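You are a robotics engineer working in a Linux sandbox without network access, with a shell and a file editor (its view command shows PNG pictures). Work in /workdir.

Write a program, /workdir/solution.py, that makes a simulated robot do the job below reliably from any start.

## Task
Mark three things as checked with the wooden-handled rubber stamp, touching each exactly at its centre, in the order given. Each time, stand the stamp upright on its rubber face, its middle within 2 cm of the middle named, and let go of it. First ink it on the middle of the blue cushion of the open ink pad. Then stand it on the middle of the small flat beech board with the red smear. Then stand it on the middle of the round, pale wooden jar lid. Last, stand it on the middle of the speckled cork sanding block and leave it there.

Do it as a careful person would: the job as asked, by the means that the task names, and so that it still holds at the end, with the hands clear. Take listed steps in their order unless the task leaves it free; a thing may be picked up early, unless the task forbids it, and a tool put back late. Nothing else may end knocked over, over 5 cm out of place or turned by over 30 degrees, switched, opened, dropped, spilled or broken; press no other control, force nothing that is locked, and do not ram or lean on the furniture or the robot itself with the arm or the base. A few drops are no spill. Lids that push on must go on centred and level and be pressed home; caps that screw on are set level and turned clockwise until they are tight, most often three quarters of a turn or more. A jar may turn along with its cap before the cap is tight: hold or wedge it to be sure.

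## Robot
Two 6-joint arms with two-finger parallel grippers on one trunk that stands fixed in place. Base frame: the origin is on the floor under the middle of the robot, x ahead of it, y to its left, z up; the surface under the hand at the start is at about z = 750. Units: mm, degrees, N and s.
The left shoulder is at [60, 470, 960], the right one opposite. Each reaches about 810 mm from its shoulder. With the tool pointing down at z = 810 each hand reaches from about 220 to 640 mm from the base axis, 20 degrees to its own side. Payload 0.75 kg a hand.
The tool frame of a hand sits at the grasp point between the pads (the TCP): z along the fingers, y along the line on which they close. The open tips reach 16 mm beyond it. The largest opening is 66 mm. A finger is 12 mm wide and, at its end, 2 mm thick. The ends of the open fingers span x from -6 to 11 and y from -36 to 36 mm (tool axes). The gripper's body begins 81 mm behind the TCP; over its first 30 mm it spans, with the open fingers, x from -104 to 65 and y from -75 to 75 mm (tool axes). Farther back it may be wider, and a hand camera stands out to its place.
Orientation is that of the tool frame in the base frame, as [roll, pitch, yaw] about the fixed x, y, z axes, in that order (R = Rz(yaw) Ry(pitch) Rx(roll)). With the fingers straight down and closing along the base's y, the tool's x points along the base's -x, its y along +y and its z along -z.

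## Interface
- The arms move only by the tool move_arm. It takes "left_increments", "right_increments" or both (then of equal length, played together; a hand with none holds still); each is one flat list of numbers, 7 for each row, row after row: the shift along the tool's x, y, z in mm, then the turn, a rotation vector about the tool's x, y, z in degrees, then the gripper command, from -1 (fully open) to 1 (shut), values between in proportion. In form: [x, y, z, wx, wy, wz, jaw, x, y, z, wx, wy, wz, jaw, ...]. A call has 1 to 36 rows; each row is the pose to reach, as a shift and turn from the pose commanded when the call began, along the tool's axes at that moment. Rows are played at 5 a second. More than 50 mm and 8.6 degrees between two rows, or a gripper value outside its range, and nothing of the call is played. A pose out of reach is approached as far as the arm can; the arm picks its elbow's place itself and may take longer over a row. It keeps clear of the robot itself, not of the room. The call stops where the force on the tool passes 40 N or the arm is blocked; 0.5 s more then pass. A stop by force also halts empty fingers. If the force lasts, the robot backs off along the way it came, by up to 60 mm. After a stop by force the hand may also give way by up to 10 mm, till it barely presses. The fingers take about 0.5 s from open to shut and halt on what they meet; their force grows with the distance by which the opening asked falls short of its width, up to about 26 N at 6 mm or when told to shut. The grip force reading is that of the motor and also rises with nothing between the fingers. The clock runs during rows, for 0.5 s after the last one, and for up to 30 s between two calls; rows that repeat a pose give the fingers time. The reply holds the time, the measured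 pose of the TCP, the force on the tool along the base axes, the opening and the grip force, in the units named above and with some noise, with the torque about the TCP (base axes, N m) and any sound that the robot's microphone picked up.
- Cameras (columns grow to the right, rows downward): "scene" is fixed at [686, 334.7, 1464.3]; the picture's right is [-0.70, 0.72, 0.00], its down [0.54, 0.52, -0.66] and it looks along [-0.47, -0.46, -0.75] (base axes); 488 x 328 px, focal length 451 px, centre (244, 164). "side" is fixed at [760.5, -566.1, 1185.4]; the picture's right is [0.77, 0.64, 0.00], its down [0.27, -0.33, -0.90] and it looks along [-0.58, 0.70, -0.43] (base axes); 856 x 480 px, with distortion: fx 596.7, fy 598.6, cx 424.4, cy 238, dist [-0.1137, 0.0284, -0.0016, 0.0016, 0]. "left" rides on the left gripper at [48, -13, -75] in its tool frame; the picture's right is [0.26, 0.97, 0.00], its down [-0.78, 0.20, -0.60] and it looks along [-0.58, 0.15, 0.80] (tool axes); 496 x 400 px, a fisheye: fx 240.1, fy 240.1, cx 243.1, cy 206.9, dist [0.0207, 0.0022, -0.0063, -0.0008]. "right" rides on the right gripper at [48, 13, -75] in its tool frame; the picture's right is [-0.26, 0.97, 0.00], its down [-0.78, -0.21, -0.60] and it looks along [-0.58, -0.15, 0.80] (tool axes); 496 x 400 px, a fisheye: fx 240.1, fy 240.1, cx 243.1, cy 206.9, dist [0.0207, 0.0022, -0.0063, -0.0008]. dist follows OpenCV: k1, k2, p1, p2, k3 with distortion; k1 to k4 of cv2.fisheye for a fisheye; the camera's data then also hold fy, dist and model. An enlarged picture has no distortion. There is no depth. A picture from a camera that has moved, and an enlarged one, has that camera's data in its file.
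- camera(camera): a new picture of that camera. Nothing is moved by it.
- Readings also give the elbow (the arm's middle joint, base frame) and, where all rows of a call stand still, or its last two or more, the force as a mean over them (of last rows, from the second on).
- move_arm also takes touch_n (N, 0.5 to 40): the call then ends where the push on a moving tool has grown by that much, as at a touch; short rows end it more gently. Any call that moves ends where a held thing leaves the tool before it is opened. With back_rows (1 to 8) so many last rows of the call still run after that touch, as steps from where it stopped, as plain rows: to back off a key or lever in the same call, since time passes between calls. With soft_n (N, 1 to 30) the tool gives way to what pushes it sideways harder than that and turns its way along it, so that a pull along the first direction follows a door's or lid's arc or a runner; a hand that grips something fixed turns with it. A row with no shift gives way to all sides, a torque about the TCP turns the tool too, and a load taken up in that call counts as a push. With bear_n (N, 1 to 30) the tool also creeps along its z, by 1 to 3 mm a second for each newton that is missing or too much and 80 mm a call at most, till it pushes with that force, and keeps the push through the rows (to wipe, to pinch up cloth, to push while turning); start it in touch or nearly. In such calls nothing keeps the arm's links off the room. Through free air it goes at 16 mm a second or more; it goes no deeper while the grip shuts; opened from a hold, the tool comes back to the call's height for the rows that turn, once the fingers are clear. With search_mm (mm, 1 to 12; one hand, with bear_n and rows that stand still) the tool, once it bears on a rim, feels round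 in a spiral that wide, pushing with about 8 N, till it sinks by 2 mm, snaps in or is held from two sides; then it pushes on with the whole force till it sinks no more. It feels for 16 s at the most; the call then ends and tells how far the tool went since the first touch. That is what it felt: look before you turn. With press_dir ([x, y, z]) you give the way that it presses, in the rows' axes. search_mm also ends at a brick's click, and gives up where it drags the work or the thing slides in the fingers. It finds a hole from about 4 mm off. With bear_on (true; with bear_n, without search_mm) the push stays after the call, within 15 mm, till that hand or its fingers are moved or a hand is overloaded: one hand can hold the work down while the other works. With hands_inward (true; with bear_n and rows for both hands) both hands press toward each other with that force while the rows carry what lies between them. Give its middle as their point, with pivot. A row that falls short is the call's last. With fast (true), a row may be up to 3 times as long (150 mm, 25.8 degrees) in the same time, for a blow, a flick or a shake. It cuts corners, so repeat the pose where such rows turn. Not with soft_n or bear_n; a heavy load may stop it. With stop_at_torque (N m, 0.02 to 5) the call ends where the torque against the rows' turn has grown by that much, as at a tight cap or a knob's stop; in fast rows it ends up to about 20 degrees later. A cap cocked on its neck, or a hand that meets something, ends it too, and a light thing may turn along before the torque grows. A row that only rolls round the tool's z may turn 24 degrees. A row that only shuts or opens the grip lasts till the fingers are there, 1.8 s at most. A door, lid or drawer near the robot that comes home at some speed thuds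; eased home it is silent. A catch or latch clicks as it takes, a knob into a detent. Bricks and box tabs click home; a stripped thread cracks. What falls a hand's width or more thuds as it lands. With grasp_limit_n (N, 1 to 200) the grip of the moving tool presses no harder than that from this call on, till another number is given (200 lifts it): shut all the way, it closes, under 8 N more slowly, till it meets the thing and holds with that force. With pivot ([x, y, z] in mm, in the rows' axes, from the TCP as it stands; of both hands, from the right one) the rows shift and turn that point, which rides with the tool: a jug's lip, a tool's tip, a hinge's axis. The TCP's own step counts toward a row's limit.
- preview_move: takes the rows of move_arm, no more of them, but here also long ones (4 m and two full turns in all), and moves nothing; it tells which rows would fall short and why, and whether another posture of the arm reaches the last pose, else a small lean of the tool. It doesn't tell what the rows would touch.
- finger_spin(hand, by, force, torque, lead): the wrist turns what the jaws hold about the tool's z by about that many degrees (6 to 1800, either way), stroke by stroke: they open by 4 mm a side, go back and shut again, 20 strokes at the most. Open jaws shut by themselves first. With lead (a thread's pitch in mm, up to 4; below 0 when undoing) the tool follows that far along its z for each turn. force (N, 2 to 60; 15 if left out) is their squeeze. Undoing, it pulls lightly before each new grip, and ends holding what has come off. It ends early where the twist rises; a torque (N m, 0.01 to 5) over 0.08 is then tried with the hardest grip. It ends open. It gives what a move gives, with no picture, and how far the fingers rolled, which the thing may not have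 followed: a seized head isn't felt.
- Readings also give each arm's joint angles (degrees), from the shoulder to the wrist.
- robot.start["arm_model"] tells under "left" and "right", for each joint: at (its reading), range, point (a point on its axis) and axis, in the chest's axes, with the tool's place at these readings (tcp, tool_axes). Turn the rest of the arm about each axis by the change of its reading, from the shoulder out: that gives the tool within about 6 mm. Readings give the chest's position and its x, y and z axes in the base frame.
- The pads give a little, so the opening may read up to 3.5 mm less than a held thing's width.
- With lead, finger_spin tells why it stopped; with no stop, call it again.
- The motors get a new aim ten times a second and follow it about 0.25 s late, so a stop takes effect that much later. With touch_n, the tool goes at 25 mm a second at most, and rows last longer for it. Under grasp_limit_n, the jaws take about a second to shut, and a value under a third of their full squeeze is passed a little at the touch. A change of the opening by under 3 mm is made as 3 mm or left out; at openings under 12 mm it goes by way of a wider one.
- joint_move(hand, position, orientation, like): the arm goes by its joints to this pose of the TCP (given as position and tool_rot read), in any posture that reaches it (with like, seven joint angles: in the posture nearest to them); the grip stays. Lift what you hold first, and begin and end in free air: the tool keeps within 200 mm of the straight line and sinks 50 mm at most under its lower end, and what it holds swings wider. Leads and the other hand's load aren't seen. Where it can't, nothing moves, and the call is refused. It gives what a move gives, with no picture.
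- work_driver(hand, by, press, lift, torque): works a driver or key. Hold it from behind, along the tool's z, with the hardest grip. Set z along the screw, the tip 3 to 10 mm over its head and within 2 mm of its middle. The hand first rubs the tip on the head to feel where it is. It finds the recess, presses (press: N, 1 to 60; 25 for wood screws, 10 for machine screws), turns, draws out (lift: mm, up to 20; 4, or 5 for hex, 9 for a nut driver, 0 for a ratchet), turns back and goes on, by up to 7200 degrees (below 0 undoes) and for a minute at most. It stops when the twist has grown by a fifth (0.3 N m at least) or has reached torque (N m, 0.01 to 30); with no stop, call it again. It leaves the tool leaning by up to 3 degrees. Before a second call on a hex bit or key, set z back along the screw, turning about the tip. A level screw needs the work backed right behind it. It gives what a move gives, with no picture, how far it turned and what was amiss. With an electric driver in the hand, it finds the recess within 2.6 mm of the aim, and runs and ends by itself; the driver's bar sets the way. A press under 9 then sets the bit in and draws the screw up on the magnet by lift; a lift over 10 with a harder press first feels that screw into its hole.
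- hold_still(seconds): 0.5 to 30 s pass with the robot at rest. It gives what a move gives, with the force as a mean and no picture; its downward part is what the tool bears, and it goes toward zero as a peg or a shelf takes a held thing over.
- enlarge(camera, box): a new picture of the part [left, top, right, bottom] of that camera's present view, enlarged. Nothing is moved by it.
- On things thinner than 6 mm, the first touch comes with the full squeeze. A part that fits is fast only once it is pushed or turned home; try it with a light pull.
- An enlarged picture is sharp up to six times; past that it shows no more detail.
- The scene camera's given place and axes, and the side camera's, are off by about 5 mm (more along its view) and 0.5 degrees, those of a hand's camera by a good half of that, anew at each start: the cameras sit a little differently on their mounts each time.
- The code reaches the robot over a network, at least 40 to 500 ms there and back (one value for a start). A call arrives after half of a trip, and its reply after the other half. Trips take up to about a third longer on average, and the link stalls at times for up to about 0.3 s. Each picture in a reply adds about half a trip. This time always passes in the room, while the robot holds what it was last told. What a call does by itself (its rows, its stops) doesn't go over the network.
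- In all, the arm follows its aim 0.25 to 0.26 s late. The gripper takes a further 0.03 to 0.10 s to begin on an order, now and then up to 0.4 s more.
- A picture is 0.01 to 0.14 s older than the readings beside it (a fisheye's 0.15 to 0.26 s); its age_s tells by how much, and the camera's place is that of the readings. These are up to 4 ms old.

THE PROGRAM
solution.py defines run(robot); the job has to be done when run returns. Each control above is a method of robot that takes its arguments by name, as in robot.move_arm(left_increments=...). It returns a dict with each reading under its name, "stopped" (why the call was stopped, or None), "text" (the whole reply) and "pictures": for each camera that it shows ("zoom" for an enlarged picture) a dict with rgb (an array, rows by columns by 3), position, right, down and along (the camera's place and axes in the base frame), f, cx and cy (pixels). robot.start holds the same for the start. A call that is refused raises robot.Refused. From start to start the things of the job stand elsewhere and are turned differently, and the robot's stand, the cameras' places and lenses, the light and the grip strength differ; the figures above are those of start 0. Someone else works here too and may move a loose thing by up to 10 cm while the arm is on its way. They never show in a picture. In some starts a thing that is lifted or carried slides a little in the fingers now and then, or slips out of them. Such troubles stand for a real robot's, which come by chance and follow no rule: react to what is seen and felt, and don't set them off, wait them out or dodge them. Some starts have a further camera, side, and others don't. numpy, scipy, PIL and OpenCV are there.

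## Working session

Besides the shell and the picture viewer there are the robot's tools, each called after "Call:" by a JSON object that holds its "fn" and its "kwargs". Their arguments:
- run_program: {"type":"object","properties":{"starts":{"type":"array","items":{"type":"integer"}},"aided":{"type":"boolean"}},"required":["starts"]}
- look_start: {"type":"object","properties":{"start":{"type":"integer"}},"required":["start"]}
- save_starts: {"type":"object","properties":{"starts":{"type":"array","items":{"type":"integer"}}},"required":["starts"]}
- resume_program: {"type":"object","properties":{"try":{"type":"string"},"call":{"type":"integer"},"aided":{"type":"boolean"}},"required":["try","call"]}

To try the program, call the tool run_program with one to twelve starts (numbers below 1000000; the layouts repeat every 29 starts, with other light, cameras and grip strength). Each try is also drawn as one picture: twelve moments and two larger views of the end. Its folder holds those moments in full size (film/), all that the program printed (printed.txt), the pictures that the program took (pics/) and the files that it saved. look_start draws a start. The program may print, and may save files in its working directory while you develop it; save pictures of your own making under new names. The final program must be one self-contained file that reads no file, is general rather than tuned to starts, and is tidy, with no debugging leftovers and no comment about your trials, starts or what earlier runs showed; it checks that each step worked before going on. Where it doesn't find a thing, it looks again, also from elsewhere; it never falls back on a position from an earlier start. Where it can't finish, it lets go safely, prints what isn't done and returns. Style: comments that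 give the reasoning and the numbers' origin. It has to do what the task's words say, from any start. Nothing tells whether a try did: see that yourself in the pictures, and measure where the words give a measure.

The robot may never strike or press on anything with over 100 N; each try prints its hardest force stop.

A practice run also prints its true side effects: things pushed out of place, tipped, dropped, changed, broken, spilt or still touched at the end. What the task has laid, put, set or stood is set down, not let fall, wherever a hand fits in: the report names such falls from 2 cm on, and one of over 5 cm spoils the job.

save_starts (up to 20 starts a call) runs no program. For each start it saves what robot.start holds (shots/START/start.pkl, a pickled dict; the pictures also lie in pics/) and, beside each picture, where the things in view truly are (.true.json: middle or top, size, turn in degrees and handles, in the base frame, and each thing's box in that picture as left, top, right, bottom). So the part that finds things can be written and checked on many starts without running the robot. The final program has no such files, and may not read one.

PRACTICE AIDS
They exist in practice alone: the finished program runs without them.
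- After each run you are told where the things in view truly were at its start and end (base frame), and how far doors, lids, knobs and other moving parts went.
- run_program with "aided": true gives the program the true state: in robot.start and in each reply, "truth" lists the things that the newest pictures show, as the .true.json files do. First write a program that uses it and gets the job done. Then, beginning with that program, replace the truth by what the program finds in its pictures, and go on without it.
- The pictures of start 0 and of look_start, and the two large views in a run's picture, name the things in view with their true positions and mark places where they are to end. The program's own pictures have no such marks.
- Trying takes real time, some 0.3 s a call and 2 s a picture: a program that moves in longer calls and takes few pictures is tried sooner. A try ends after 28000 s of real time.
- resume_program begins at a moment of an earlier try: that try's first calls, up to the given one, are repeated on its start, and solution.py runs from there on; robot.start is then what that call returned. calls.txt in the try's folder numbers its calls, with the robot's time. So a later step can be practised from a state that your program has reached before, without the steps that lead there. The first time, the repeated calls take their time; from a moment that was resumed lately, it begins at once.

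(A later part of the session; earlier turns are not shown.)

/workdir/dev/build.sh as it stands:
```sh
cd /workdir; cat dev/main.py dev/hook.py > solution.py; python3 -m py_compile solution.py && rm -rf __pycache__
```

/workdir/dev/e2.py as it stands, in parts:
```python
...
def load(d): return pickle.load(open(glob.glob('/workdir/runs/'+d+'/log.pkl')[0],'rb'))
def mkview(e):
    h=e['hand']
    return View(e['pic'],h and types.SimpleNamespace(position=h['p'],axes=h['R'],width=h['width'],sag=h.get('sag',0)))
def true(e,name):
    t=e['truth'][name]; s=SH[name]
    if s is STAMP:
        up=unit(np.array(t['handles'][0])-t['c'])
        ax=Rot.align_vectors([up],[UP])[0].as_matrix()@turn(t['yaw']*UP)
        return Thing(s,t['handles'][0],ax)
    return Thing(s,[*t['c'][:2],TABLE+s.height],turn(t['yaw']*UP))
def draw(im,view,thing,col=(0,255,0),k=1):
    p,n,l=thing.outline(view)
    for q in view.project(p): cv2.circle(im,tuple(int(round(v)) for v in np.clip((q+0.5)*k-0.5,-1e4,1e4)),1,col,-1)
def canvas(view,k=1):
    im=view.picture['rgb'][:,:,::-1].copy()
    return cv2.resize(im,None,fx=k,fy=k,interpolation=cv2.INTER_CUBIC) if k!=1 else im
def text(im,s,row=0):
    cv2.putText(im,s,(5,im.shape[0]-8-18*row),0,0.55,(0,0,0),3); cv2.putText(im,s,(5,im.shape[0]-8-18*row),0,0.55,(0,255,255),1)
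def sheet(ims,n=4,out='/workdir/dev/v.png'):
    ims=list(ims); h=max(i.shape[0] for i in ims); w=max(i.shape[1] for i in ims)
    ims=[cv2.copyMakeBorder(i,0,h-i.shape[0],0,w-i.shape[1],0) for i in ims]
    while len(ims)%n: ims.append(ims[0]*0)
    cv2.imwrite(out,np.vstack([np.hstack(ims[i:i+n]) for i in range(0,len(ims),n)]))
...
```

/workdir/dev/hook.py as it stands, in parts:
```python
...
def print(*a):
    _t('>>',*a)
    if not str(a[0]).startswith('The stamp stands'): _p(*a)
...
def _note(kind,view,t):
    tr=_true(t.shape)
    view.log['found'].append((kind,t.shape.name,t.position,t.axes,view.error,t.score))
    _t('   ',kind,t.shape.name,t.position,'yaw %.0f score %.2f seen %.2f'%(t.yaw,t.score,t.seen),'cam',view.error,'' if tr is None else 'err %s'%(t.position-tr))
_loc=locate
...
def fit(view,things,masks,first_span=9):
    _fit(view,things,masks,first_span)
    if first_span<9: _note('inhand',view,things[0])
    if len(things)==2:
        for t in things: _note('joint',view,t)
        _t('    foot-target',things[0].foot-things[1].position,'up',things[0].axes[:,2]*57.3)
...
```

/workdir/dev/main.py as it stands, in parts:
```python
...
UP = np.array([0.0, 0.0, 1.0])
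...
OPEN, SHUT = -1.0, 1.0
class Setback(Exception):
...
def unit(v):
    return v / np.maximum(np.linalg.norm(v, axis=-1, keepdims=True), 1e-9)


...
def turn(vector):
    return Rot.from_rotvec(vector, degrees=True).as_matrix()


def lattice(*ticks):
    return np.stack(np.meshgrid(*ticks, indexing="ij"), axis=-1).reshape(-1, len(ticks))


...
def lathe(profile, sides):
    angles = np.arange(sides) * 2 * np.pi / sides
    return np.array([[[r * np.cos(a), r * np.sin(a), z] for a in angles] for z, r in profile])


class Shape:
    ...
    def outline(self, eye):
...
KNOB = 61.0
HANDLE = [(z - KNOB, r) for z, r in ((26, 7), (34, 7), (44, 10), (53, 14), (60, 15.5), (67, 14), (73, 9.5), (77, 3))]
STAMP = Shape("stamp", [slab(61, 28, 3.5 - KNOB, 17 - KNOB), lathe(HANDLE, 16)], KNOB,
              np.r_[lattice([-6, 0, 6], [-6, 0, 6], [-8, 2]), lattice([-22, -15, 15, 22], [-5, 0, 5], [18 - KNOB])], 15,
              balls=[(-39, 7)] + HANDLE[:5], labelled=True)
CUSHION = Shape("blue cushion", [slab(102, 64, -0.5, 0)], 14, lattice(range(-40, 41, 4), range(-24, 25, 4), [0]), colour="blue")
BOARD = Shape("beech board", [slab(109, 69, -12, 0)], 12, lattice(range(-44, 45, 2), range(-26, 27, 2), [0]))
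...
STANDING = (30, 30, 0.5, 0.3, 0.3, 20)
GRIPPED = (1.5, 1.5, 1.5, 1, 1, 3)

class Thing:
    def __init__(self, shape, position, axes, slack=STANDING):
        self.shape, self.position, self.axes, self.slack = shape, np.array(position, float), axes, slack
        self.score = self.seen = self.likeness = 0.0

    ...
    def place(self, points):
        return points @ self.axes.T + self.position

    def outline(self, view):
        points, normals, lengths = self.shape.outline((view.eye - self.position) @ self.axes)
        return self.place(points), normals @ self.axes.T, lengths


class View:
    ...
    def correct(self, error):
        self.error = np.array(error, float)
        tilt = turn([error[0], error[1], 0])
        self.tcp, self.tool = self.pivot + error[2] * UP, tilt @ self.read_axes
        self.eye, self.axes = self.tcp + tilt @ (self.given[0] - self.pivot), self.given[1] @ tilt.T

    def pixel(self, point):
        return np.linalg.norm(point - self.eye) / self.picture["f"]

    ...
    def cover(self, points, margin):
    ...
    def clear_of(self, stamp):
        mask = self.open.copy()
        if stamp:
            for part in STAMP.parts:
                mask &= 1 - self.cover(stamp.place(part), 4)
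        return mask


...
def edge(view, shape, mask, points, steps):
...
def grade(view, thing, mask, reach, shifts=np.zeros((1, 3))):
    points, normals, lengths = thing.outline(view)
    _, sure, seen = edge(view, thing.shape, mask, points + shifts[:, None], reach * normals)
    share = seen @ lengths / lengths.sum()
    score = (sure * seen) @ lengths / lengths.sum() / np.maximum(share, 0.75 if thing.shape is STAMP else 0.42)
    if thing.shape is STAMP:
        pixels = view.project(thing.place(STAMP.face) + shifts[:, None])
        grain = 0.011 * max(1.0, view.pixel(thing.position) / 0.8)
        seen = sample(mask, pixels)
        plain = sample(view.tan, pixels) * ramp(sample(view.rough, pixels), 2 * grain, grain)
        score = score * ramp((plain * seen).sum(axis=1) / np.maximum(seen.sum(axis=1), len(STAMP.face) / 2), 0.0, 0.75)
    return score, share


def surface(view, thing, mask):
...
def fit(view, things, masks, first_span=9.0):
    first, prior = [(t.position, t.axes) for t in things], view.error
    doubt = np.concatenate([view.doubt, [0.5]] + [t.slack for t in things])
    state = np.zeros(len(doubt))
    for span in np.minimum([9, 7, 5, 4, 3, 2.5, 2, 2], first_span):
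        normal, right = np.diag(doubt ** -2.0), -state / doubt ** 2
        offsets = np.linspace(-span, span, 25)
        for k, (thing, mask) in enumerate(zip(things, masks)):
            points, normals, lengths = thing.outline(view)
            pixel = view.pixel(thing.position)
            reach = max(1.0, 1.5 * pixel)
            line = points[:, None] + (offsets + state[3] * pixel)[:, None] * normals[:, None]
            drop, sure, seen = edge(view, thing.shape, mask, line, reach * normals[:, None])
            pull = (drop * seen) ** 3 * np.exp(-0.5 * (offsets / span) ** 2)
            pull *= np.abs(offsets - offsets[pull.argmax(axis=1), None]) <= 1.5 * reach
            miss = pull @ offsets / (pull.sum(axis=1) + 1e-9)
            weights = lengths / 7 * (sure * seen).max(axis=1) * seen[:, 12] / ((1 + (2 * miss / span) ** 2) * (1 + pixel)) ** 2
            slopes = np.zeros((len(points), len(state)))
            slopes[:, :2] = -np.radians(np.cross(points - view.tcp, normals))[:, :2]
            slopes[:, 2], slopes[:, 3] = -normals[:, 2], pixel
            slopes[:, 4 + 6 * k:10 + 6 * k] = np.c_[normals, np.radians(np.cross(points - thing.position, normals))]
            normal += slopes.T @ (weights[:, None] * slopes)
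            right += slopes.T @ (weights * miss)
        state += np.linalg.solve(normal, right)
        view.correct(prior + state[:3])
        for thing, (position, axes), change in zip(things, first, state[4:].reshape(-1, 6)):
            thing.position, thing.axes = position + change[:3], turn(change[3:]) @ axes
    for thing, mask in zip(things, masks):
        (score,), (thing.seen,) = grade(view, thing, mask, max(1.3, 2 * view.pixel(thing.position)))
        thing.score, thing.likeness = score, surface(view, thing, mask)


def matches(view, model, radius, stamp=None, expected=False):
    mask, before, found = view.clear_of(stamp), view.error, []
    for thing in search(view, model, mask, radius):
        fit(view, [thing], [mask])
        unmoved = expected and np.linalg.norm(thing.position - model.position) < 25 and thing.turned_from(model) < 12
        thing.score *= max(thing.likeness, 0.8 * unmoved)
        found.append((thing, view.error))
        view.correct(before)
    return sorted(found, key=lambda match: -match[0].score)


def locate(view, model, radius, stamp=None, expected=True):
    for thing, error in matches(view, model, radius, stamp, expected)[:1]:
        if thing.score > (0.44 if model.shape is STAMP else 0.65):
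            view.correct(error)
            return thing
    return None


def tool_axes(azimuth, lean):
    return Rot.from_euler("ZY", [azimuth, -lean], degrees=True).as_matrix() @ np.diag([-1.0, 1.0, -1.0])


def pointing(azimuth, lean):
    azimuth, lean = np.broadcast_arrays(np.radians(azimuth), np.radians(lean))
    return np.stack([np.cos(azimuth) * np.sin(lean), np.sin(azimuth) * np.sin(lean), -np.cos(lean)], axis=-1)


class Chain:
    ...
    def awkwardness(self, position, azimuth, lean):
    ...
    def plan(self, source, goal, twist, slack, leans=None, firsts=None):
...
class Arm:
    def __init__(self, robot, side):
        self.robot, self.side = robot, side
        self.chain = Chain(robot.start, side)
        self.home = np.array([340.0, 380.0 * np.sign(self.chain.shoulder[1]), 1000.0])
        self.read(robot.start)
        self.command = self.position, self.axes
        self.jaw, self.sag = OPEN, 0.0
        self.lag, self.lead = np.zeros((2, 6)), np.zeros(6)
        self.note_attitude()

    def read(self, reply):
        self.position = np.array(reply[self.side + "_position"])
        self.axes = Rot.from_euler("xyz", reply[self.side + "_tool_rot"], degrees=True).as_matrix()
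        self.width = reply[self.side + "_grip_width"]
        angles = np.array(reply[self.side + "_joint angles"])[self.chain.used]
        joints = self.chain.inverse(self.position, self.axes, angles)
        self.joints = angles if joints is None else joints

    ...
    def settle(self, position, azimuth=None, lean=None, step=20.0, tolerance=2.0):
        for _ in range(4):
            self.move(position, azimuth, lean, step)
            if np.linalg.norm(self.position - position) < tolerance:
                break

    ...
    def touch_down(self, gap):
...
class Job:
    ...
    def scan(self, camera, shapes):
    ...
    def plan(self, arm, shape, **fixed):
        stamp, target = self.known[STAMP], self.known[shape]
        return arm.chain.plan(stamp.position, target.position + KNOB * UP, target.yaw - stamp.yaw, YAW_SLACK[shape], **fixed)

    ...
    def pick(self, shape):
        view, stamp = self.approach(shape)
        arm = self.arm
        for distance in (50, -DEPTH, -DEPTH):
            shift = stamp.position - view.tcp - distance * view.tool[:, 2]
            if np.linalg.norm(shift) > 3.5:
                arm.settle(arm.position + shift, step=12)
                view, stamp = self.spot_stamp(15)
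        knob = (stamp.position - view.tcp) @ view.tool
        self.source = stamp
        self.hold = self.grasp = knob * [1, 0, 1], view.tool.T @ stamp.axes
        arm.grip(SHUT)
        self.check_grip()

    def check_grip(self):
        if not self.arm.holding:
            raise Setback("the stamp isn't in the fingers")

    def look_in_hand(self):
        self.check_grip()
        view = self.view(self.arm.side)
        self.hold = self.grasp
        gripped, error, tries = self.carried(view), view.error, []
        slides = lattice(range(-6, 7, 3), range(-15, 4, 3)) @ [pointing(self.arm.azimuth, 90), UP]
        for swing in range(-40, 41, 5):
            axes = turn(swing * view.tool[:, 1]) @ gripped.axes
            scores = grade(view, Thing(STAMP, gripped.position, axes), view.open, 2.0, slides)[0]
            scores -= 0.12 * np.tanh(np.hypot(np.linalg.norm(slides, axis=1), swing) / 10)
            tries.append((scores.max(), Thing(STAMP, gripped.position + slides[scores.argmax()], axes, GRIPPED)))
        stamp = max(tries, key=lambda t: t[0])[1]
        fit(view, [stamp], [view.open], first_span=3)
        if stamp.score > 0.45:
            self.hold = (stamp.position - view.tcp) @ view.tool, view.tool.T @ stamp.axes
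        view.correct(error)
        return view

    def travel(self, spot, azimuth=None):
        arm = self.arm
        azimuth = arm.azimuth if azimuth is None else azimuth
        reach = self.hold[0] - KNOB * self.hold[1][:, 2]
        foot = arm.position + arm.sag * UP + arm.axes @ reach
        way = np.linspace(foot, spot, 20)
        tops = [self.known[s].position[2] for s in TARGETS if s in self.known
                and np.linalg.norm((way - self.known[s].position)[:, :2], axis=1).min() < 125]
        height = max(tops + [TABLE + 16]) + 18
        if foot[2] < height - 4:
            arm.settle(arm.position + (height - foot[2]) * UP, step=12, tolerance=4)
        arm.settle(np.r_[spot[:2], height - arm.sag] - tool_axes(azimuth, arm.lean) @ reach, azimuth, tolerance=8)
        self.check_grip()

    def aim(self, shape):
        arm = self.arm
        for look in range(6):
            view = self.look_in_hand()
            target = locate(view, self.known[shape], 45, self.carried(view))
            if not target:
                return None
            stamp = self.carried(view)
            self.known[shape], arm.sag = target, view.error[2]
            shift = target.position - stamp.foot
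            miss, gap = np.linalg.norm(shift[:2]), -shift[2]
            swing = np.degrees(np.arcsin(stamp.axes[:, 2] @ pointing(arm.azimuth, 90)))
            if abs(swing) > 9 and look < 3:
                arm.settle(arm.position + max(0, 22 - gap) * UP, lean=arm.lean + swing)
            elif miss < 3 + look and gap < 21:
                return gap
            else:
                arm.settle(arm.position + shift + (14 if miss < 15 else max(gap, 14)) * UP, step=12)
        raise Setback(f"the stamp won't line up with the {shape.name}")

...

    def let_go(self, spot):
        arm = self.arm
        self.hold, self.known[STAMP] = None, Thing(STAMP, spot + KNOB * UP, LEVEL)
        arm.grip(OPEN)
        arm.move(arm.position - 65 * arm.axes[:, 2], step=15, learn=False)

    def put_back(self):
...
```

View /workdir/dev/v.png

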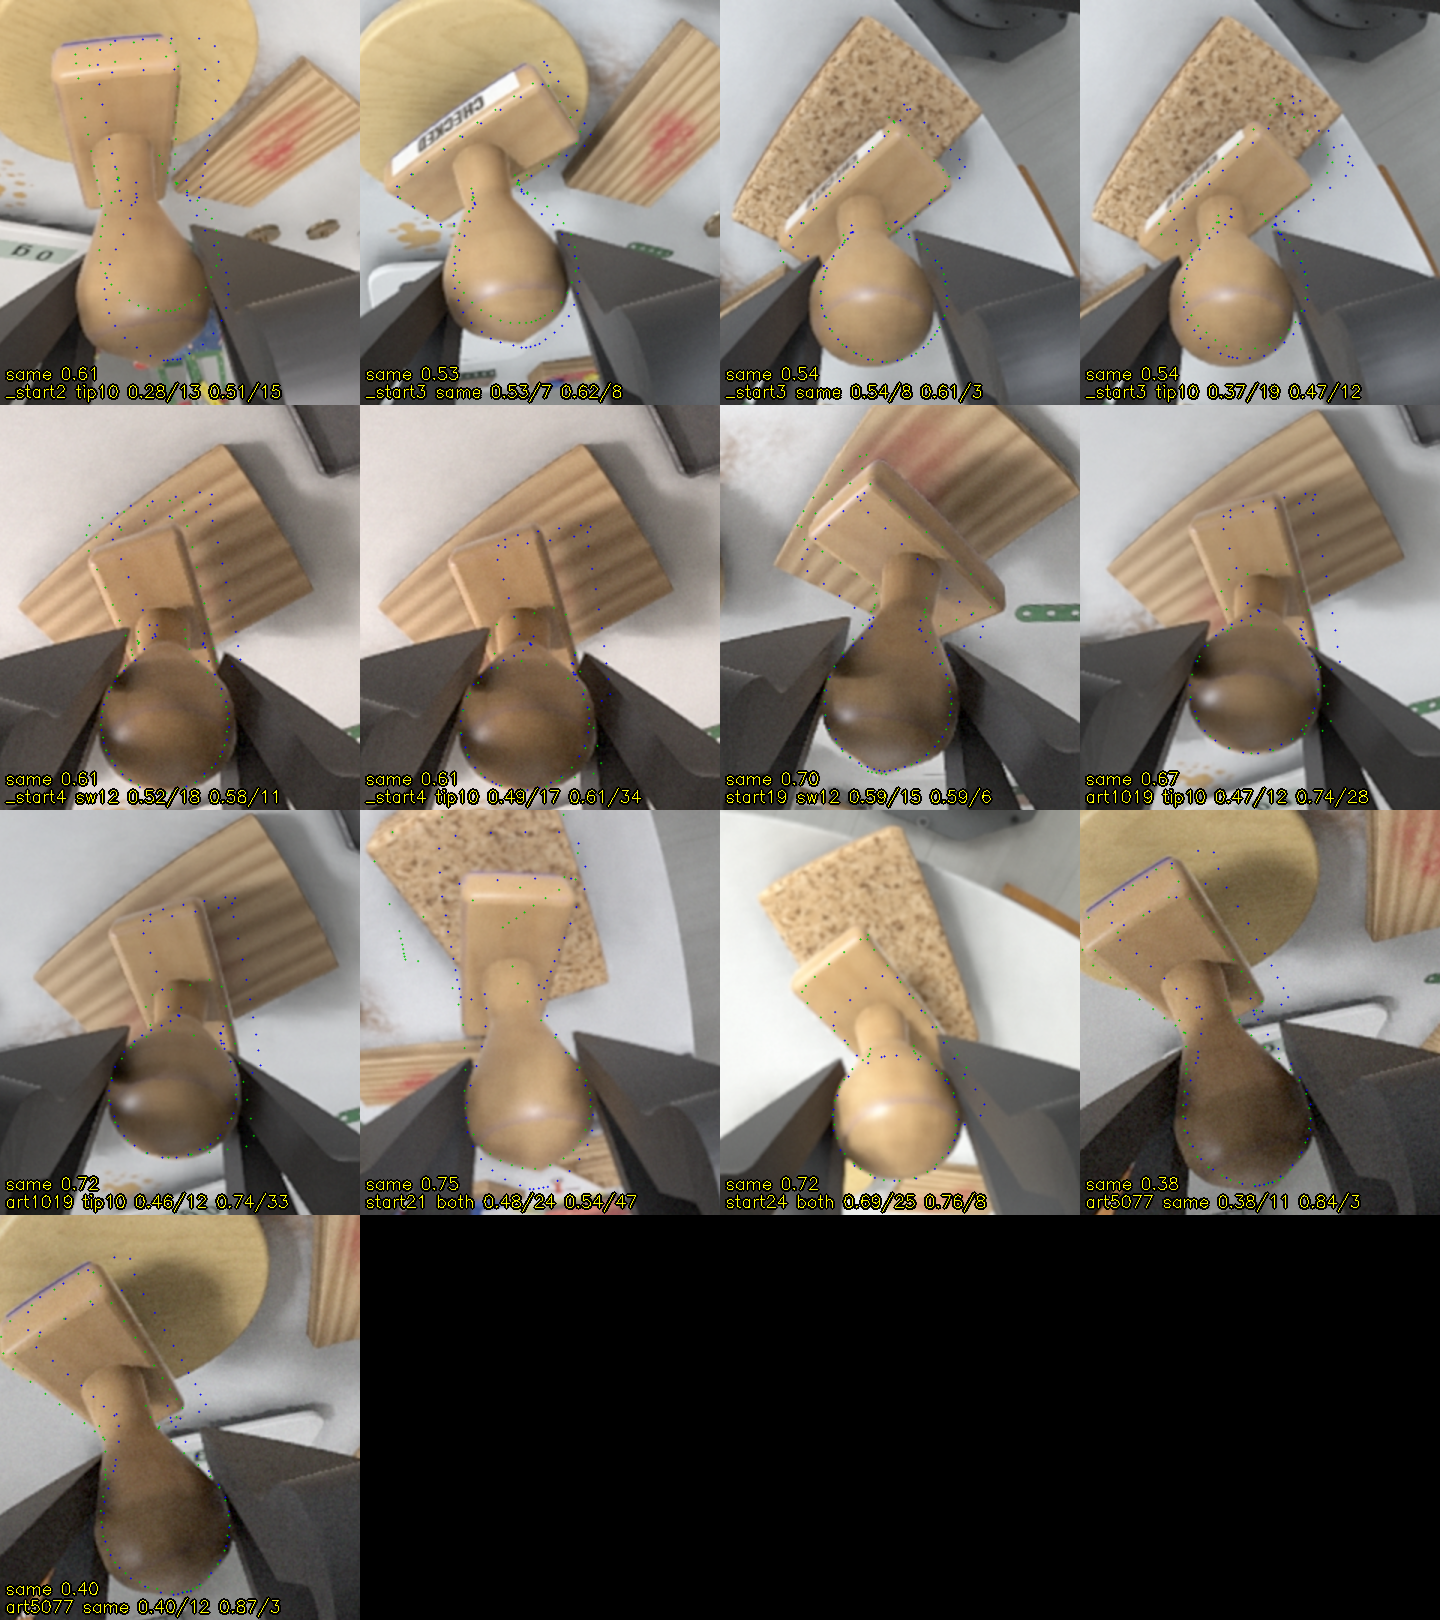

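```bash
cd /workdir/dev && cat > t33.py <<'EOF'
from e2 import *
import multiprocessing as mp
cv2.setNumThreads(1)
BALL=Shape("knob",[lathe(HANDLE[2:],16)],KNOB,np.zeros((1,3)),balls=())
import main
_s=main.surface
main.surface=lambda v,t,m: 1.0 if t.shape is BALL else _s(v,t,m)
def carried(v,hold): return Thing(STAMP,v.tcp+v.tool@hold[0],v.tool@hold[1],GRIPPED)
def rel(v,t): return (t.position-v.tcp)@v.tool, v.tool.T@t.axes
def inhand(v,hold,floor=0.4,pen=1.0,reach=2.0):
    held=carried(v,hold); err=v.error; tries=[]
    ball=Thing(BALL,held.position,held.axes,(3,3,3,.1,.1,.1)); fit(v,[ball],[np.ones_like(v.open)],9)
    hold=(rel(v,ball)[0],hold[1]); v.correct(err); held=carried(v,hold)
    mask=v.open|v.cover(held.place(STAMP.parts[1][2:]),6)
    ahead=unit(np.cross(v.tool[:,1],UP))
    def ev(t):
        (sc,),(sh,)=grade(v,t,mask,reach); return (sc*max(sh,.75)-floor*sh)*t.outline(v)[2].sum()
    for swing,tip in lattice(range(-33,34,3),range(-15,16,3)):
        t=Thing(STAMP,held.position,turn(swing*v.tool[:,1]+tip*ahead)@held.axes,GRIPPED)
        tries.append((ev(t)-pen*np.hypot(swing,tip),t))
    res=[]
    for t in (held,max(tries,key=lambda x:x[0])[1]):
        fit(v,[t],[mask],3); res.append((t.score,rel(v,t),ev(t))); v.correct(err)
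    return res,hold[0]
def one(r):
    e,hold=r['e'],r['hold']; rng=np.random.default_rng(r['i'])
    v=mkview(e); v2=mkview(e); tg=true(e,r['name']); ts=true(e,'rubber stamp'); T=locate(v2,tg,45,carried(v2,hold))
    def miss(h): return np.nan if T is None else np.linalg.norm(((carried(v2,h).foot-T.position)-(ts.foot-tg.position))[:2])
    o=dict(d=r['d'],i=r['i'],prior=miss(hold))
    ahead=unit(np.cross(v.tool[:,1],UP))@v.tool; s=rng.choice([-1,1])
    for nm,sw,tip,sl in (('same',0,0,0),('sw12',12*s,0,0),('tip10',0,10*s,0),('sl7',0,0,7),('both',22*s,5,5)):
        ph=(hold[0]+sl*UP@v.tool,turn([0,sw,0]+tip*ahead)@hold[1])
        res,k=inhand(v,ph,FLOOR,PEN); o[nm]=[(sc,miss(h),E,k-hold[0]) for sc,h,E in res]
    return o
if __name__=='__main__':
  for FLOOR,PEN in ((0.4,0.7),(0.25,1.0)):
    with mp.Pool(2) as P: R=P.map(one,pickle.load(open('hand.pkl','rb')))
    pickle.dump(R,open('t33.pkl','wb'))
    def st(x): x=np.array(x); return 'med %.1f p90 %.1f'%tuple(np.nanpercentile(x,[50,90])),np.sort(x[~np.isnan(x)])[-6:]
    print('FLOOR',FLOOR,PEN)
    for k in list(R[0])[3:]:
        for m in (-99,10,20,999):
            print(k,m,*st([r[k][int(r[k][1][2]>r[k][0][2]+m)][1] for r in R]))
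    print('scores',np.percentile([r['same'][0][0] for r in R],[0,2,10,50]).round(2).tolist())
    for k in ('same','sl7'): print(np.percentile([r[k][0][3] for r in R],[0,5,50,95,100],axis=0).T)
EOF
time python3 t33.py
```

```text
FLOOR 0.4 0.7
same -99 med 2.7 p90 6.0 [ 6.6  7.1  7.1  9.3  9.7 10.4]
same 10 med 2.5 p90 5.2 [ 6.4  6.4  7.1  9.3  9.7 10.4]
same 20 med 2.5 p90 4.4 [5.6 6.3 6.4 7.1 9.3 9.7]
same 999 med 2.5 p90 4.4 [5.4 5.5 5.6 6.3 7.1 9.3]
sw12 -99 med 2.9 p90 5.8 [ 6.6  7.5  8.8  9.9  9.9 13. ]
sw12 10 med 2.9 p90 6.1 [ 7.5  7.9  8.8  9.9  9.9 13. ]
sw12 20 med 3.1 p90 6.6 [10.7 12.2 12.3 12.5 12.7 13. ]
sw12 999 med 10.1 p90 15.0 [17.3 17.3 17.3 17.6 19.2 19.8]
tip10 -99 med 2.9 p90 5.6 [ 8.3  8.6 10.2 10.4 11.9 13.4]
tip10 10 med 3.0 p90 5.9 [ 8.6 10.2 10.4 11.9 12.8 13.4]
tip10 20 med 3.1 p90 6.5 [10.5 10.6 11.9 12.3 12.8 13.4]
tip10 999 med 9.0 p90 13.0 [14.5 15.2 15.3 16.2 16.6 18.7]
sl7 -99 med 3.0 p90 6.1 [ 7.9  8.2  8.4  9.4  9.5 10.2]
sl7 10 med 2.7 p90 5.7 [ 7.3  8.2  8.4  9.4  9.5 10.2]
sl7 20 med 2.7 p90 5.3 [7.2 7.3 8.2 8.4 9.4 9.5]
sl7 999 med 2.6 p90 4.9 [5.7 5.7 5.7 6.5 7.2 9.4]
both -99 med 3.0 p90 6.5 [11.6 13.4 17.3 20.  21.3 39.5]
both 10 med 3.0 p90 6.5 [11.6 13.4 17.3 20.  21.3 39.5]
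both 20 med 3.0 p90 7.0 [20.  21.3 22.6 23.5 23.9 39.5]
both 999 med 23.0 p90 27.6 [28.6 28.6 28.6 29.2 30.4 32.2]
scores [0.55, 0.63, 0.7, 0.81]
[[-1.2 -0.8  0.3  1.4  2.5]
 [-5.3 -3.2  0.4  2.2  3.4]
 [-5.5 -2.3 -0.2  1.2  3.6]]
[[ -3.   -0.9   0.6   1.9   2.7]
 [ -5.3  -2.3   0.2   2.1   3.3]
 [-11.2  -4.7  -1.6   0.1   0.8]]
FLOOR 0.25 1.0
same -99 med 2.7 p90 5.6 [ 6.5  6.6  7.1  9.3  9.7 10.4]
same 10 med 2.5 p90 5.2 [ 6.4  6.4  7.1  9.3  9.7 10.4]
same 20 med 2.5 p90 4.4 [5.6 6.3 6.4 7.1 9.3 9.7]
same 999 med 2.5 p90 4.4 [5.4 5.5 5.6 6.3 7.1 9.3]
sw12 -99 med 2.8 p90 6.1 [ 9.9 12.6 13.  14.5 20.9 21.6]
sw12 10 med 2.9 p90 6.5 [10.3 12.6 13.  14.5 20.9 21.6]
sw12 20 med 2.9 p90 9.0 [12.6 12.7 13.  14.5 17.6 20.9]
sw12 999 med 10.1 p90 15.0 [17.3 17.3 17.3 17.6 19.2 19.8]
tip10 -99 med 2.9 p90 5.7 [ 7.3  8.3  8.6 10.2 11.9 13.4]
tip10 10 med 2.9 p90 6.2 [ 8.3  8.6 10.2 11.9 12.8 13.4]
tip10 20 med 3.1 p90 6.6 [10.5 10.6 11.9 12.3 12.8 13.4]
tip10 999 med 9.0 p90 13.0 [14.5 15.2 15.3 16.2 16.6 18.7]
sl7 -99 med 3.0 p90 5.7 [ 7.5  8.4  8.8  9.4  9.5 10.2]
sl7 10 med 2.7 p90 5.3 [ 7.3  8.4  8.8  9.4  9.5 10.2]
sl7 20 med 2.6 p90 5.3 [7.2 7.3 8.4 8.8 9.4 9.5]
sl7 999 med 2.6 p90 4.9 [5.7 5.7 5.7 6.5 7.2 9.4]
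both -99 med 3.0 p90 8.9 [20.  21.3 26.1 31.9 39.5 41.5]
both 10 med 3.0 p90 8.9 [20.  21.3 26.1 31.9 39.5 41.5]
both 20 med 3.0 p90 9.4 [22.6 23.5 26.1 31.9 39.5 41.5]
both 999 med 23.0 p90 27.6 [28.6 28.6 28.6 29.2 30.4 32.2]
scores [0.55, 0.63, 0.7, 0.81]
[[-1.2 -0.8  0.3  1.4  2.5]
 [-5.3 -3.2  0.4  2.2  3.4]
 [-5.5 -2.3 -0.2  1.2  3.6]]
[[ -3.   -0.9   0.6   1.9   2.7]
 [ -5.3  -2.3   0.2   2.1   3.3]
 [-11.2  -4.7  -1.6   0.1   0.8]]
real	2m32.320s
user	4m53.973s
sys	0m0.762s
```

```bash
cd /workdir/dev && python3 - <<'EOF'
s=open('main.py').read()
def rep(a,b):
    global s
    assert s.count(a)==1,(s.count(a),a)
    s=s.replace(a,b)
rep("""CUSHION = Shape(""","""BULB = Shape("knob", [lathe(HANDLE[2:], 16)], KNOB, None)
CUSHION = Shape(""")
rep("self.score = self.seen = self.likeness = 0.0","self.score = self.seen = self.spread = 0.0")
rep("""    for thing, mask in zip(things, masks):
        (score,), (thing.seen,) = grade(view, thing, mask, max(1.3, 2 * view.pixel(thing.position)))
        thing.score, thing.likeness = score, surface(view, thing, mask)
""","""    for k, (thing, mask) in enumerate(zip(things, masks)):
        (thing.score,), (thing.seen,) = grade(view, thing, mask, max(1.3, 2 * view.pixel(thing.position)))
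        thing.spread = np.linalg.eigvalsh(normal[4 + 6 * k:, 4 + 6 * k:][:2, :2])[0] ** -0.5
""")
rep("thing.score *= max(thing.likeness, 0.8 * unmoved)","thing.score *= max(surface(view, thing, mask), 0.8 * unmoved)")
rep("""def tool_axes(""","""def in_fingers(view, gripped):
    error = view.error
    knob = Thing(BULB, gripped.position, gripped.axes, (3, 3, 3, 0.1, 0.1, 0.1))
    fit(view, [knob], [np.ones_like(view.open)])
    place = (knob.position - view.tcp) @ view.tool
    view.correct(error)
    position, ahead = view.tcp + view.tool @ place, unit(np.cross(view.tool[:, 1], UP))
    mask = view.open | view.cover(Thing(BULB, position, gripped.axes).place(BULB.parts[0]), 6)
    tries = []
    for swing, tip in lattice(range(-33, 34, 3), range(-15, 16, 3)):
        stamp = Thing(STAMP, position, turn(swing * view.tool[:, 1] + tip * ahead) @ gripped.axes, GRIPPED)
        points, normals, lengths = stamp.outline(view)
        _, sure, seen = edge(view, STAMP, mask, points[None], 2 * normals)
        tilt = np.hypot(swing, tip)
        tries.append((((sure - 0.4) * seen)[0] @ lengths - 0.7 * tilt - 8 * (tilt > 0), stamp))
    stamp = max(tries, key=lambda t: t[0])[1]
    fit(view, [stamp], [mask], first_span=3)
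    hold = (stamp.position - view.tcp) @ view.tool, view.tool.T @ stamp.axes
    view.correct(error)
    return hold if stamp.score > 0.5 else None


def tool_axes(""")
a=s.index("        gripped, error, tries = self.carried(view)"); b=s.index("    def travel(")
s=s[:a]+'''        hold = in_fingers(view, self.carried(view))
        if hold:
            self.hold, self.arm.midline = hold, np.clip(hold[0][1], -5, 5)
        return view

'''+s[b:]
rep("self.jaw, self.sag = OPEN, 0.0","self.jaw, self.sag, self.midline = OPEN, 0.0, 0.0")
rep("shift = stamp.position - view.tcp - distance * view.tool[:, 2]","shift = stamp.position - view.tcp - view.tool @ [0, arm.midline, distance]")
rep("""        knob = (stamp.position - view.tcp) @ view.tool
""","""        x, _, z = (stamp.position - view.tcp) @ view.tool
""")
rep("knob * [1, 0, 1], view","np.array([x, arm.midline, z]), view")
a=s.index("    def aim(self"); b=s.index("    def let_go(")
s=s[:a]+'''    def spot_target(self, view, shape, sighted):
        last = self.known[shape]
        target = locate(view, last, 45, self.carried(view))
        if target and target.spread < 1.5:
            return target
        target = Thing(shape, last.position, last.axes)
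        fit(view, [target], [view.clear_of(self.carried(view))])
        return target if sighted and target.score > 0.8 * np.clip(target.seen / SHARE, 0.35, 1) else None

    def aim(self, shape, sighted):
        arm = self.arm
        for look in range(6):
            view = self.look_in_hand()
            target = self.spot_target(view, shape, sighted or look > 0)
            if not target:
                return None
            stamp = self.carried(view)
            self.known[shape], arm.sag = target, view.error[2]
            shift = target.position - stamp.foot
            miss, gap = np.linalg.norm(shift[:2]), -shift[2]
            swing = np.degrees(np.arcsin(stamp.axes[:, 2] @ pointing(arm.azimuth, 90)))
            if abs(swing) > 10 and look < 3:
                arm.settle(arm.position + max(0, 22 - gap) * UP, lean=arm.lean + swing)
            elif miss < 3 + look and gap < 21:
                return gap
            else:
                arm.settle(arm.position + shift + (14 if miss < 15 else max(gap, 14)) * UP, step=12)
        raise Setback(f"the stamp won't line up with the {shape.name}")

    def seek(self, shape):
        arm, last = self.arm, self.known[shape]
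        ahead, outward = pointing(arm.azimuth, 90), pointing(arm.azimuth + 90, 90) * np.sign(arm.home[1])
        for back, aside in (50, 70), (50, -70), (150, 0):
            self.travel(last.position - back * ahead + aside * outward)
            view = self.view(arm.side)
            target = locate(view, last, 130, self.carried(view))
            if target and target.spread < 1.5:
                self.known[shape] = target
                return np.linalg.norm((target.position - view.tcp)[:2]) < 120
        del self.known[shape]
        for camera in self.fixed:
            if shape not in self.known:
                self.scan(camera, [shape])
        return False

    def deliver(self, shape):
        arm, sighted = self.arm, False
        for _ in range(4):
            if shape not in self.known:
                break
            self.known[STAMP] = Thing(STAMP, arm.position, arm.axes @ self.hold[1])
            azimuth = self.plan(arm, shape, leans=[arm.lean], firsts=[arm.azimuth])[3]
            if arm.chain.awkwardness(self.known[shape].position + KNOB * UP, azimuth, arm.lean) > 25:
                break
            self.travel(self.known[shape].position, azimuth)
            gap = self.aim(shape, sighted)
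            if gap is None:
                sighted = self.seek(shape)
            elif arm.touch_down(gap):
                self.check_grip()
                self.let_go(self.known[shape].position)
                return
        self.put_back()
        raise Setback(f"couldn't bring the stamp to the {shape.name} with this grip")

'''+s[b:]
rep("0.75 if thing.shape is STAMP else 0.42)","0.75 if thing.shape is STAMP else SHARE)")
rep("GRIPPED = (","SHARE = 0.42\nGRIPPED = (")
open('main.py','w').write(s)
h=open('hook.py').read()
h=h.replace("if first_span<9: _note('inhand',view,things[0])","if first_span<9: _note('inhand',view,things[0])\n    elif _tb.extract_stack()[-2].name=='spot_target': _note('follow',view,things[0])")
h=h.replace("score %.2f seen %.2f'%(t.yaw,t.score,t.seen)","score %.2f seen %.2f spread %.1f'%(t.yaw,t.score,t.seen,t.spread)")
open('hook.py','w').write(h)
EOF
sh build.sh
cat > t34.py <<'EOF'
from e2 import *
import multiprocessing as mp
cv2.setNumThreads(1)
def carried(v,hold): return Thing(STAMP,v.tcp+v.tool@hold[0],v.tool@hold[1],GRIPPED)
def one(r):
    e,hold=r['e'],r['hold']; v=mkview(e); tg=true(e,r['name']); ts=true(e,'rubber stamp')
    h=in_fingers(v,carried(v,hold)); ok=h is not None; h=h or hold
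    tg2=Thing(tg.shape,tg.position+[7,-11,0],tg.axes)
    T=locate(v,tg2,45,carried(v,h))
    if T is None: return r['d'][-12:],r['i'],ok,np.nan,0,0,0
    return r['d'][-12:],r['i'],ok,np.linalg.norm(((carried(v,h).foot-T.position)-(ts.foot-tg.position))[:2]),T.spread,T.seen,T.score
if __name__=='__main__':
    with mp.Pool(2) as P: R=P.map(one,pickle.load(open('hand.pkl','rb')))
    print('hold fails',sum(not r[2] for r in R),np.nanpercentile([r[3] for r in R],[50,90,100]))
    for r in R:
        if not r[3]<7 or r[4]>0.9 or r[6]<.8: print(*r[:3],'err %.1f spread %.1f seen %.2f score %.2f'%r[3:])
EOF
python3 t34.py
```

```text
hold fails 0 [ 2.6  5.8 10.4]
s/005_start0 29 True err nan spread 0.0 seen 0.00 score 0.00
s/007_start2 29 True err 3.8 spread 0.9 seen 0.52 score 1.00
s/007_start3 19 True err 3.7 spread 1.0 seen 0.58 score 0.95
s/007_start4 29 True err 2.4 spread 0.9 seen 0.38 score 0.88
s/007_start5 29 True err nan spread 0.0 seen 0.00 score 0.00
s/007_start6 29 True err nan spread 0.0 seen 0.00 score 0.00
/007_start10 29 True err 2.0 spread 1.0 seen 0.50 score 1.00
/007_start11 29 True err 2.6 spread 1.0 seen 0.38 score 0.90
/008_start15 19 True err 1.0 spread 1.3 seen 0.43 score 0.97
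/008_start15 29 True err 4.6 spread 1.0 seen 0.46 score 1.00
/008_start16 29 True err 1.5 spread 1.1 seen 0.42 score 0.88
/008_start17 19 True err 2.7 spread 0.9 seen 0.40 score 0.96
/008_start17 29 True err 1.9 spread 1.0 seen 0.41 score 0.98
/008_start18 29 True err 2.4 spread 1.0 seen 0.41 score 0.97
/009_start19 125 True err 7.4 spread 1.4 seen 0.31 score 0.66
/009_start19 126 True err 9.2 spread 1.7 seen 0.34 score 0.66
/009_start20 29 True err 0.6 spread 1.1 seen 0.36 score 0.85
/009_start20 36 True err 3.5 spread 1.1 seen 0.64 score 1.00
/010_start21 17 True err nan spread 0.0 seen 0.00 score 0.00
/010_start21 20 True err nan spread 0.0 seen 0.00 score 0.00
/010_start21 37 True err nan spread 0.0 seen 0.00 score 0.00
/010_start21 42 True err nan spread 0.0 seen 0.00 score 0.00
/010_start21 58 True err 3.5 spread 1.6 seen 0.50 score 1.00
/010_start21 59 True err 6.2 spread 1.4 seen 0.57 score 1.00
/010_start21 64 True err 3.8 spread 1.2 seen 0.33 score 0.79
/010_start21 65 True err 3.0 spread 1.5 seen 0.28 score 0.66
/010_start21 70 True err 3.8 spread 1.0 seen 0.55 score 1.00
/010_start22 19 True err 6.1 spread 1.4 seen 0.35 score 0.74
/010_start22 20 True err 2.1 spread 1.1 seen 0.46 score 1.00
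/010_start23 19 True err 5.1 spread 1.1 seen 0.38 score 0.91
/010_start23 25 True err 3.0 spread 0.9 seen 0.47 score 1.00
/010_start24 23 True err 3.4 spread 1.7 seen 0.31 score 0.75
/010_start24 24 True err 5.0 spread 1.2 seen 0.35 score 0.82
10_start5077 26 True err 2.5 spread 1.0 seen 0.50 score 0.98
10_start5077 27 True err 4.7 spread 1.1 seen 0.42 score 0.98
10_start5077 32 True err 10.4 spread 1.6 seen 0.62 score 0.97
```

```bash
cd /workdir/dev && cat > t35.py <<'EOF'
from t34 import *
ims=[]
for r in pickle.load(open('hand.pkl','rb')):
    if (r['d'].split('start')[-1],r['i']) in (('0',29),('5',29),('6',29),('21',17),('21',37),('21',58),('5077',32),('24',23),('19',126)):
        e,hold=r['e'],r['hold']; v=mkview(e); tg=true(e,r['name']); h=in_fingers(v,carried(v,hold)) or hold
        M=matches(v,Thing(tg.shape,tg.position+[7,-11,0],tg.axes),45,carried(v,h),True)
        print(r['d'][-9:],[('%.2f %.2f %.1f'%(t.score,t.seen,t.spread),(t.position-tg.position)[:2]) for t,_ in M])
        im=canvas(v); m=v.clear_of(carried(v,h)); im[m==0]=im[m==0]*0.6+np.array([60,0,0]); draw(im,v,carried(v,h),(255,255,0))
        if M: v.correct(M[0][1]); draw(im,v,M[0][0])
        text(im,r['d'][-9:]); ims.append(im[:300])
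sheet(ims,3)
EOF
python3 t35.py
```

```text
05_start0 [('0.64 0.34 1.3', array([-4.1,  3.1])), ('0.63 0.34 1.3', array([-3.7,  3.2])), ('0.63 0.34 1.3', array([-3.2,  3.2])), ('0.00 0.75 2.1', array([35.7, -1.6]))]
07_start5 [('0.59 0.25 2.0', array([-8.4, 12.3])), ('0.59 0.25 1.7', array([-8.1, 12.5])), ('0.59 0.25 1.8', array([-7.4, 12.3]))]
07_start6 [('0.57 0.24 1.8', array([ 1.7, -7.3])), ('0.52 0.23 1.8', array([ 2.4, -7.7]))]
9_start19 [('0.66 0.34 1.7', array([5.8, 4.2])), ('0.65 0.33 1.7', array([3.1, 5.8])), ('0.63 0.34 1.6', array([4., 5.]))]
0_start21 [('0.63 0.27 30.0', array([-7.8,  4.4])), ('0.63 0.26 30.0', array([-25.2,  15.6])), ('0.60 0.34 9.0', array([ 1.7, -1.5])), ('0.00 0.36 1.9', array([-26.7,  -7.2]))]
0_start21 [('0.60 0.35 2.0', array([ 2.1, -1.6])), ('0.59 0.25 30.0', array([-5.5,  2.9])), ('0.58 0.25 30.0', array([-22.9,  14.1])), ('0.57 0.24 30.0', array([-40.3,  25.4]))]
0_start21 [('1.00 0.50 1.6', array([-4.1,  1.9])), ('0.81 0.55 8.0', array([ 2. , -1.9])), ('0.74 0.37 30.0', array([-28.9,  17.6])), ('0.59 0.64 5.5', array([ 17. , -11.5]))]
0_start24 [('0.75 0.31 1.7', array([5. , 1.5])), ('0.75 0.31 1.7', array([5.7, 1.2])), ('0.74 0.31 1.8', array([6.6, 1. ]))]
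start5077 [('0.97 0.62 1.6', array([-2.6, -8.9])), ('0.85 0.53 4.5', array([-23.3, -12.3])), ('0.79 0.71 2.1', array([ 6.7, -8.2])), ('0.00 0.67 5.4', array([48.4, -1.8]))]
```

View /workdir/dev/v.png

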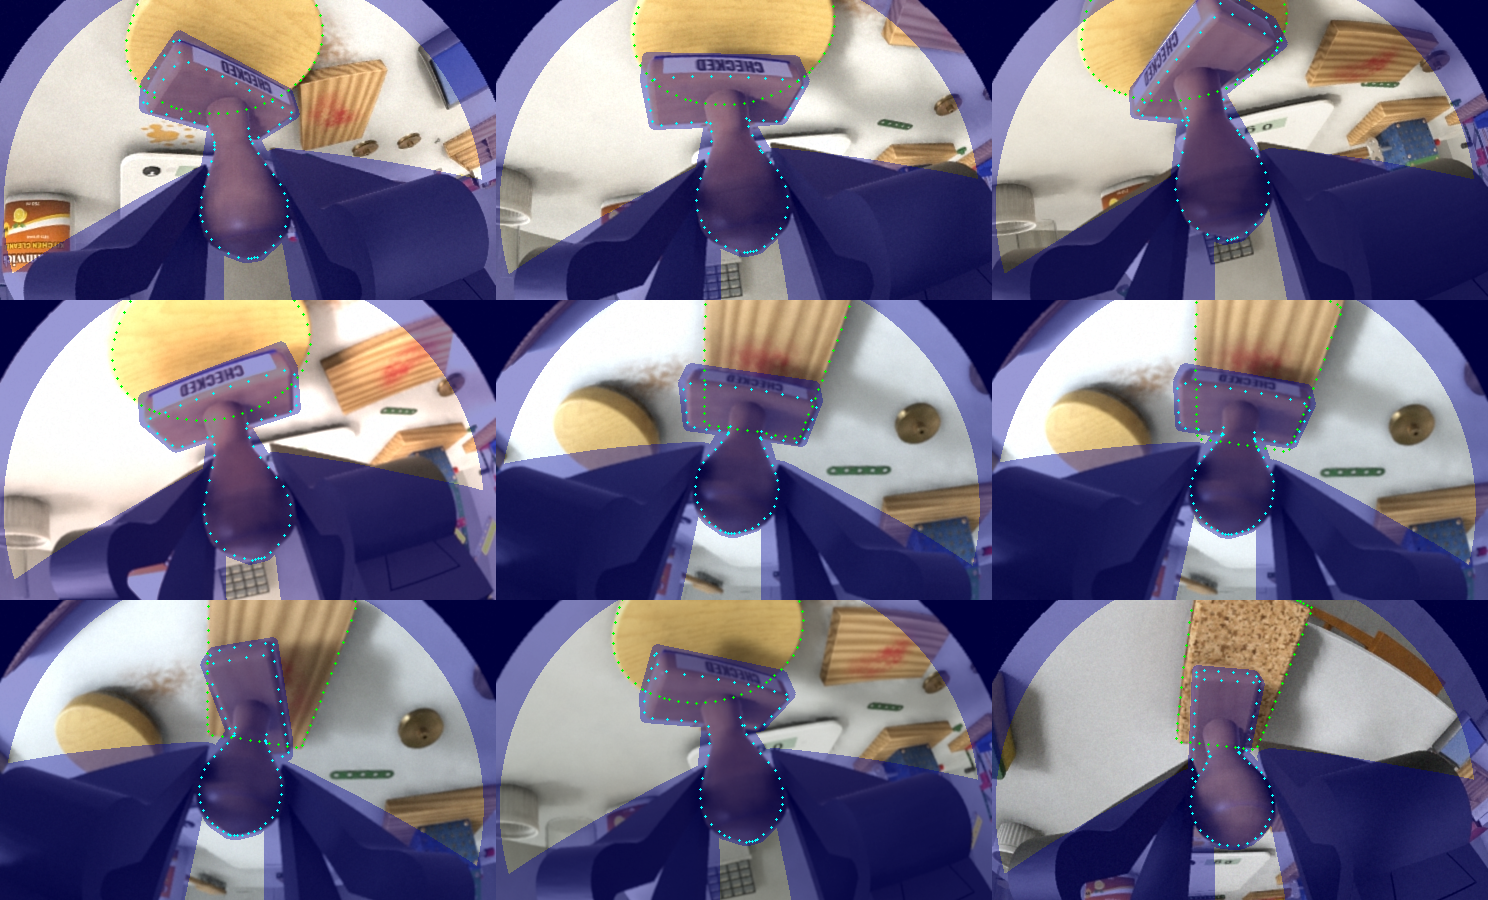

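```bash
cd /workdir/dev && sed -i 's/^SHARE = 0.42/SHARE = 0.36/; s/target.spread < 1.5/target.spread < 1.8/' main.py && python3 t34.py | awk 'NR==1 || $5>6.5 || /nan/' && sh build.sh
```

```text
hold fails 0 [ 2.7  5.9 33.6]
/009_start19 125 True err 7.4 spread 1.4 seen 0.31 score 0.77
/009_start19 126 True err 9.2 spread 1.7 seen 0.34 score 0.77
/010_start21 37 True err 8.1 spread 2.0 seen 0.35 score 0.70
/010_start21 42 True err 33.6 spread 30.0 seen 0.26 score 0.72
10_start5077 32 True err 10.4 spread 1.6 seen 0.62 score 0.97
```

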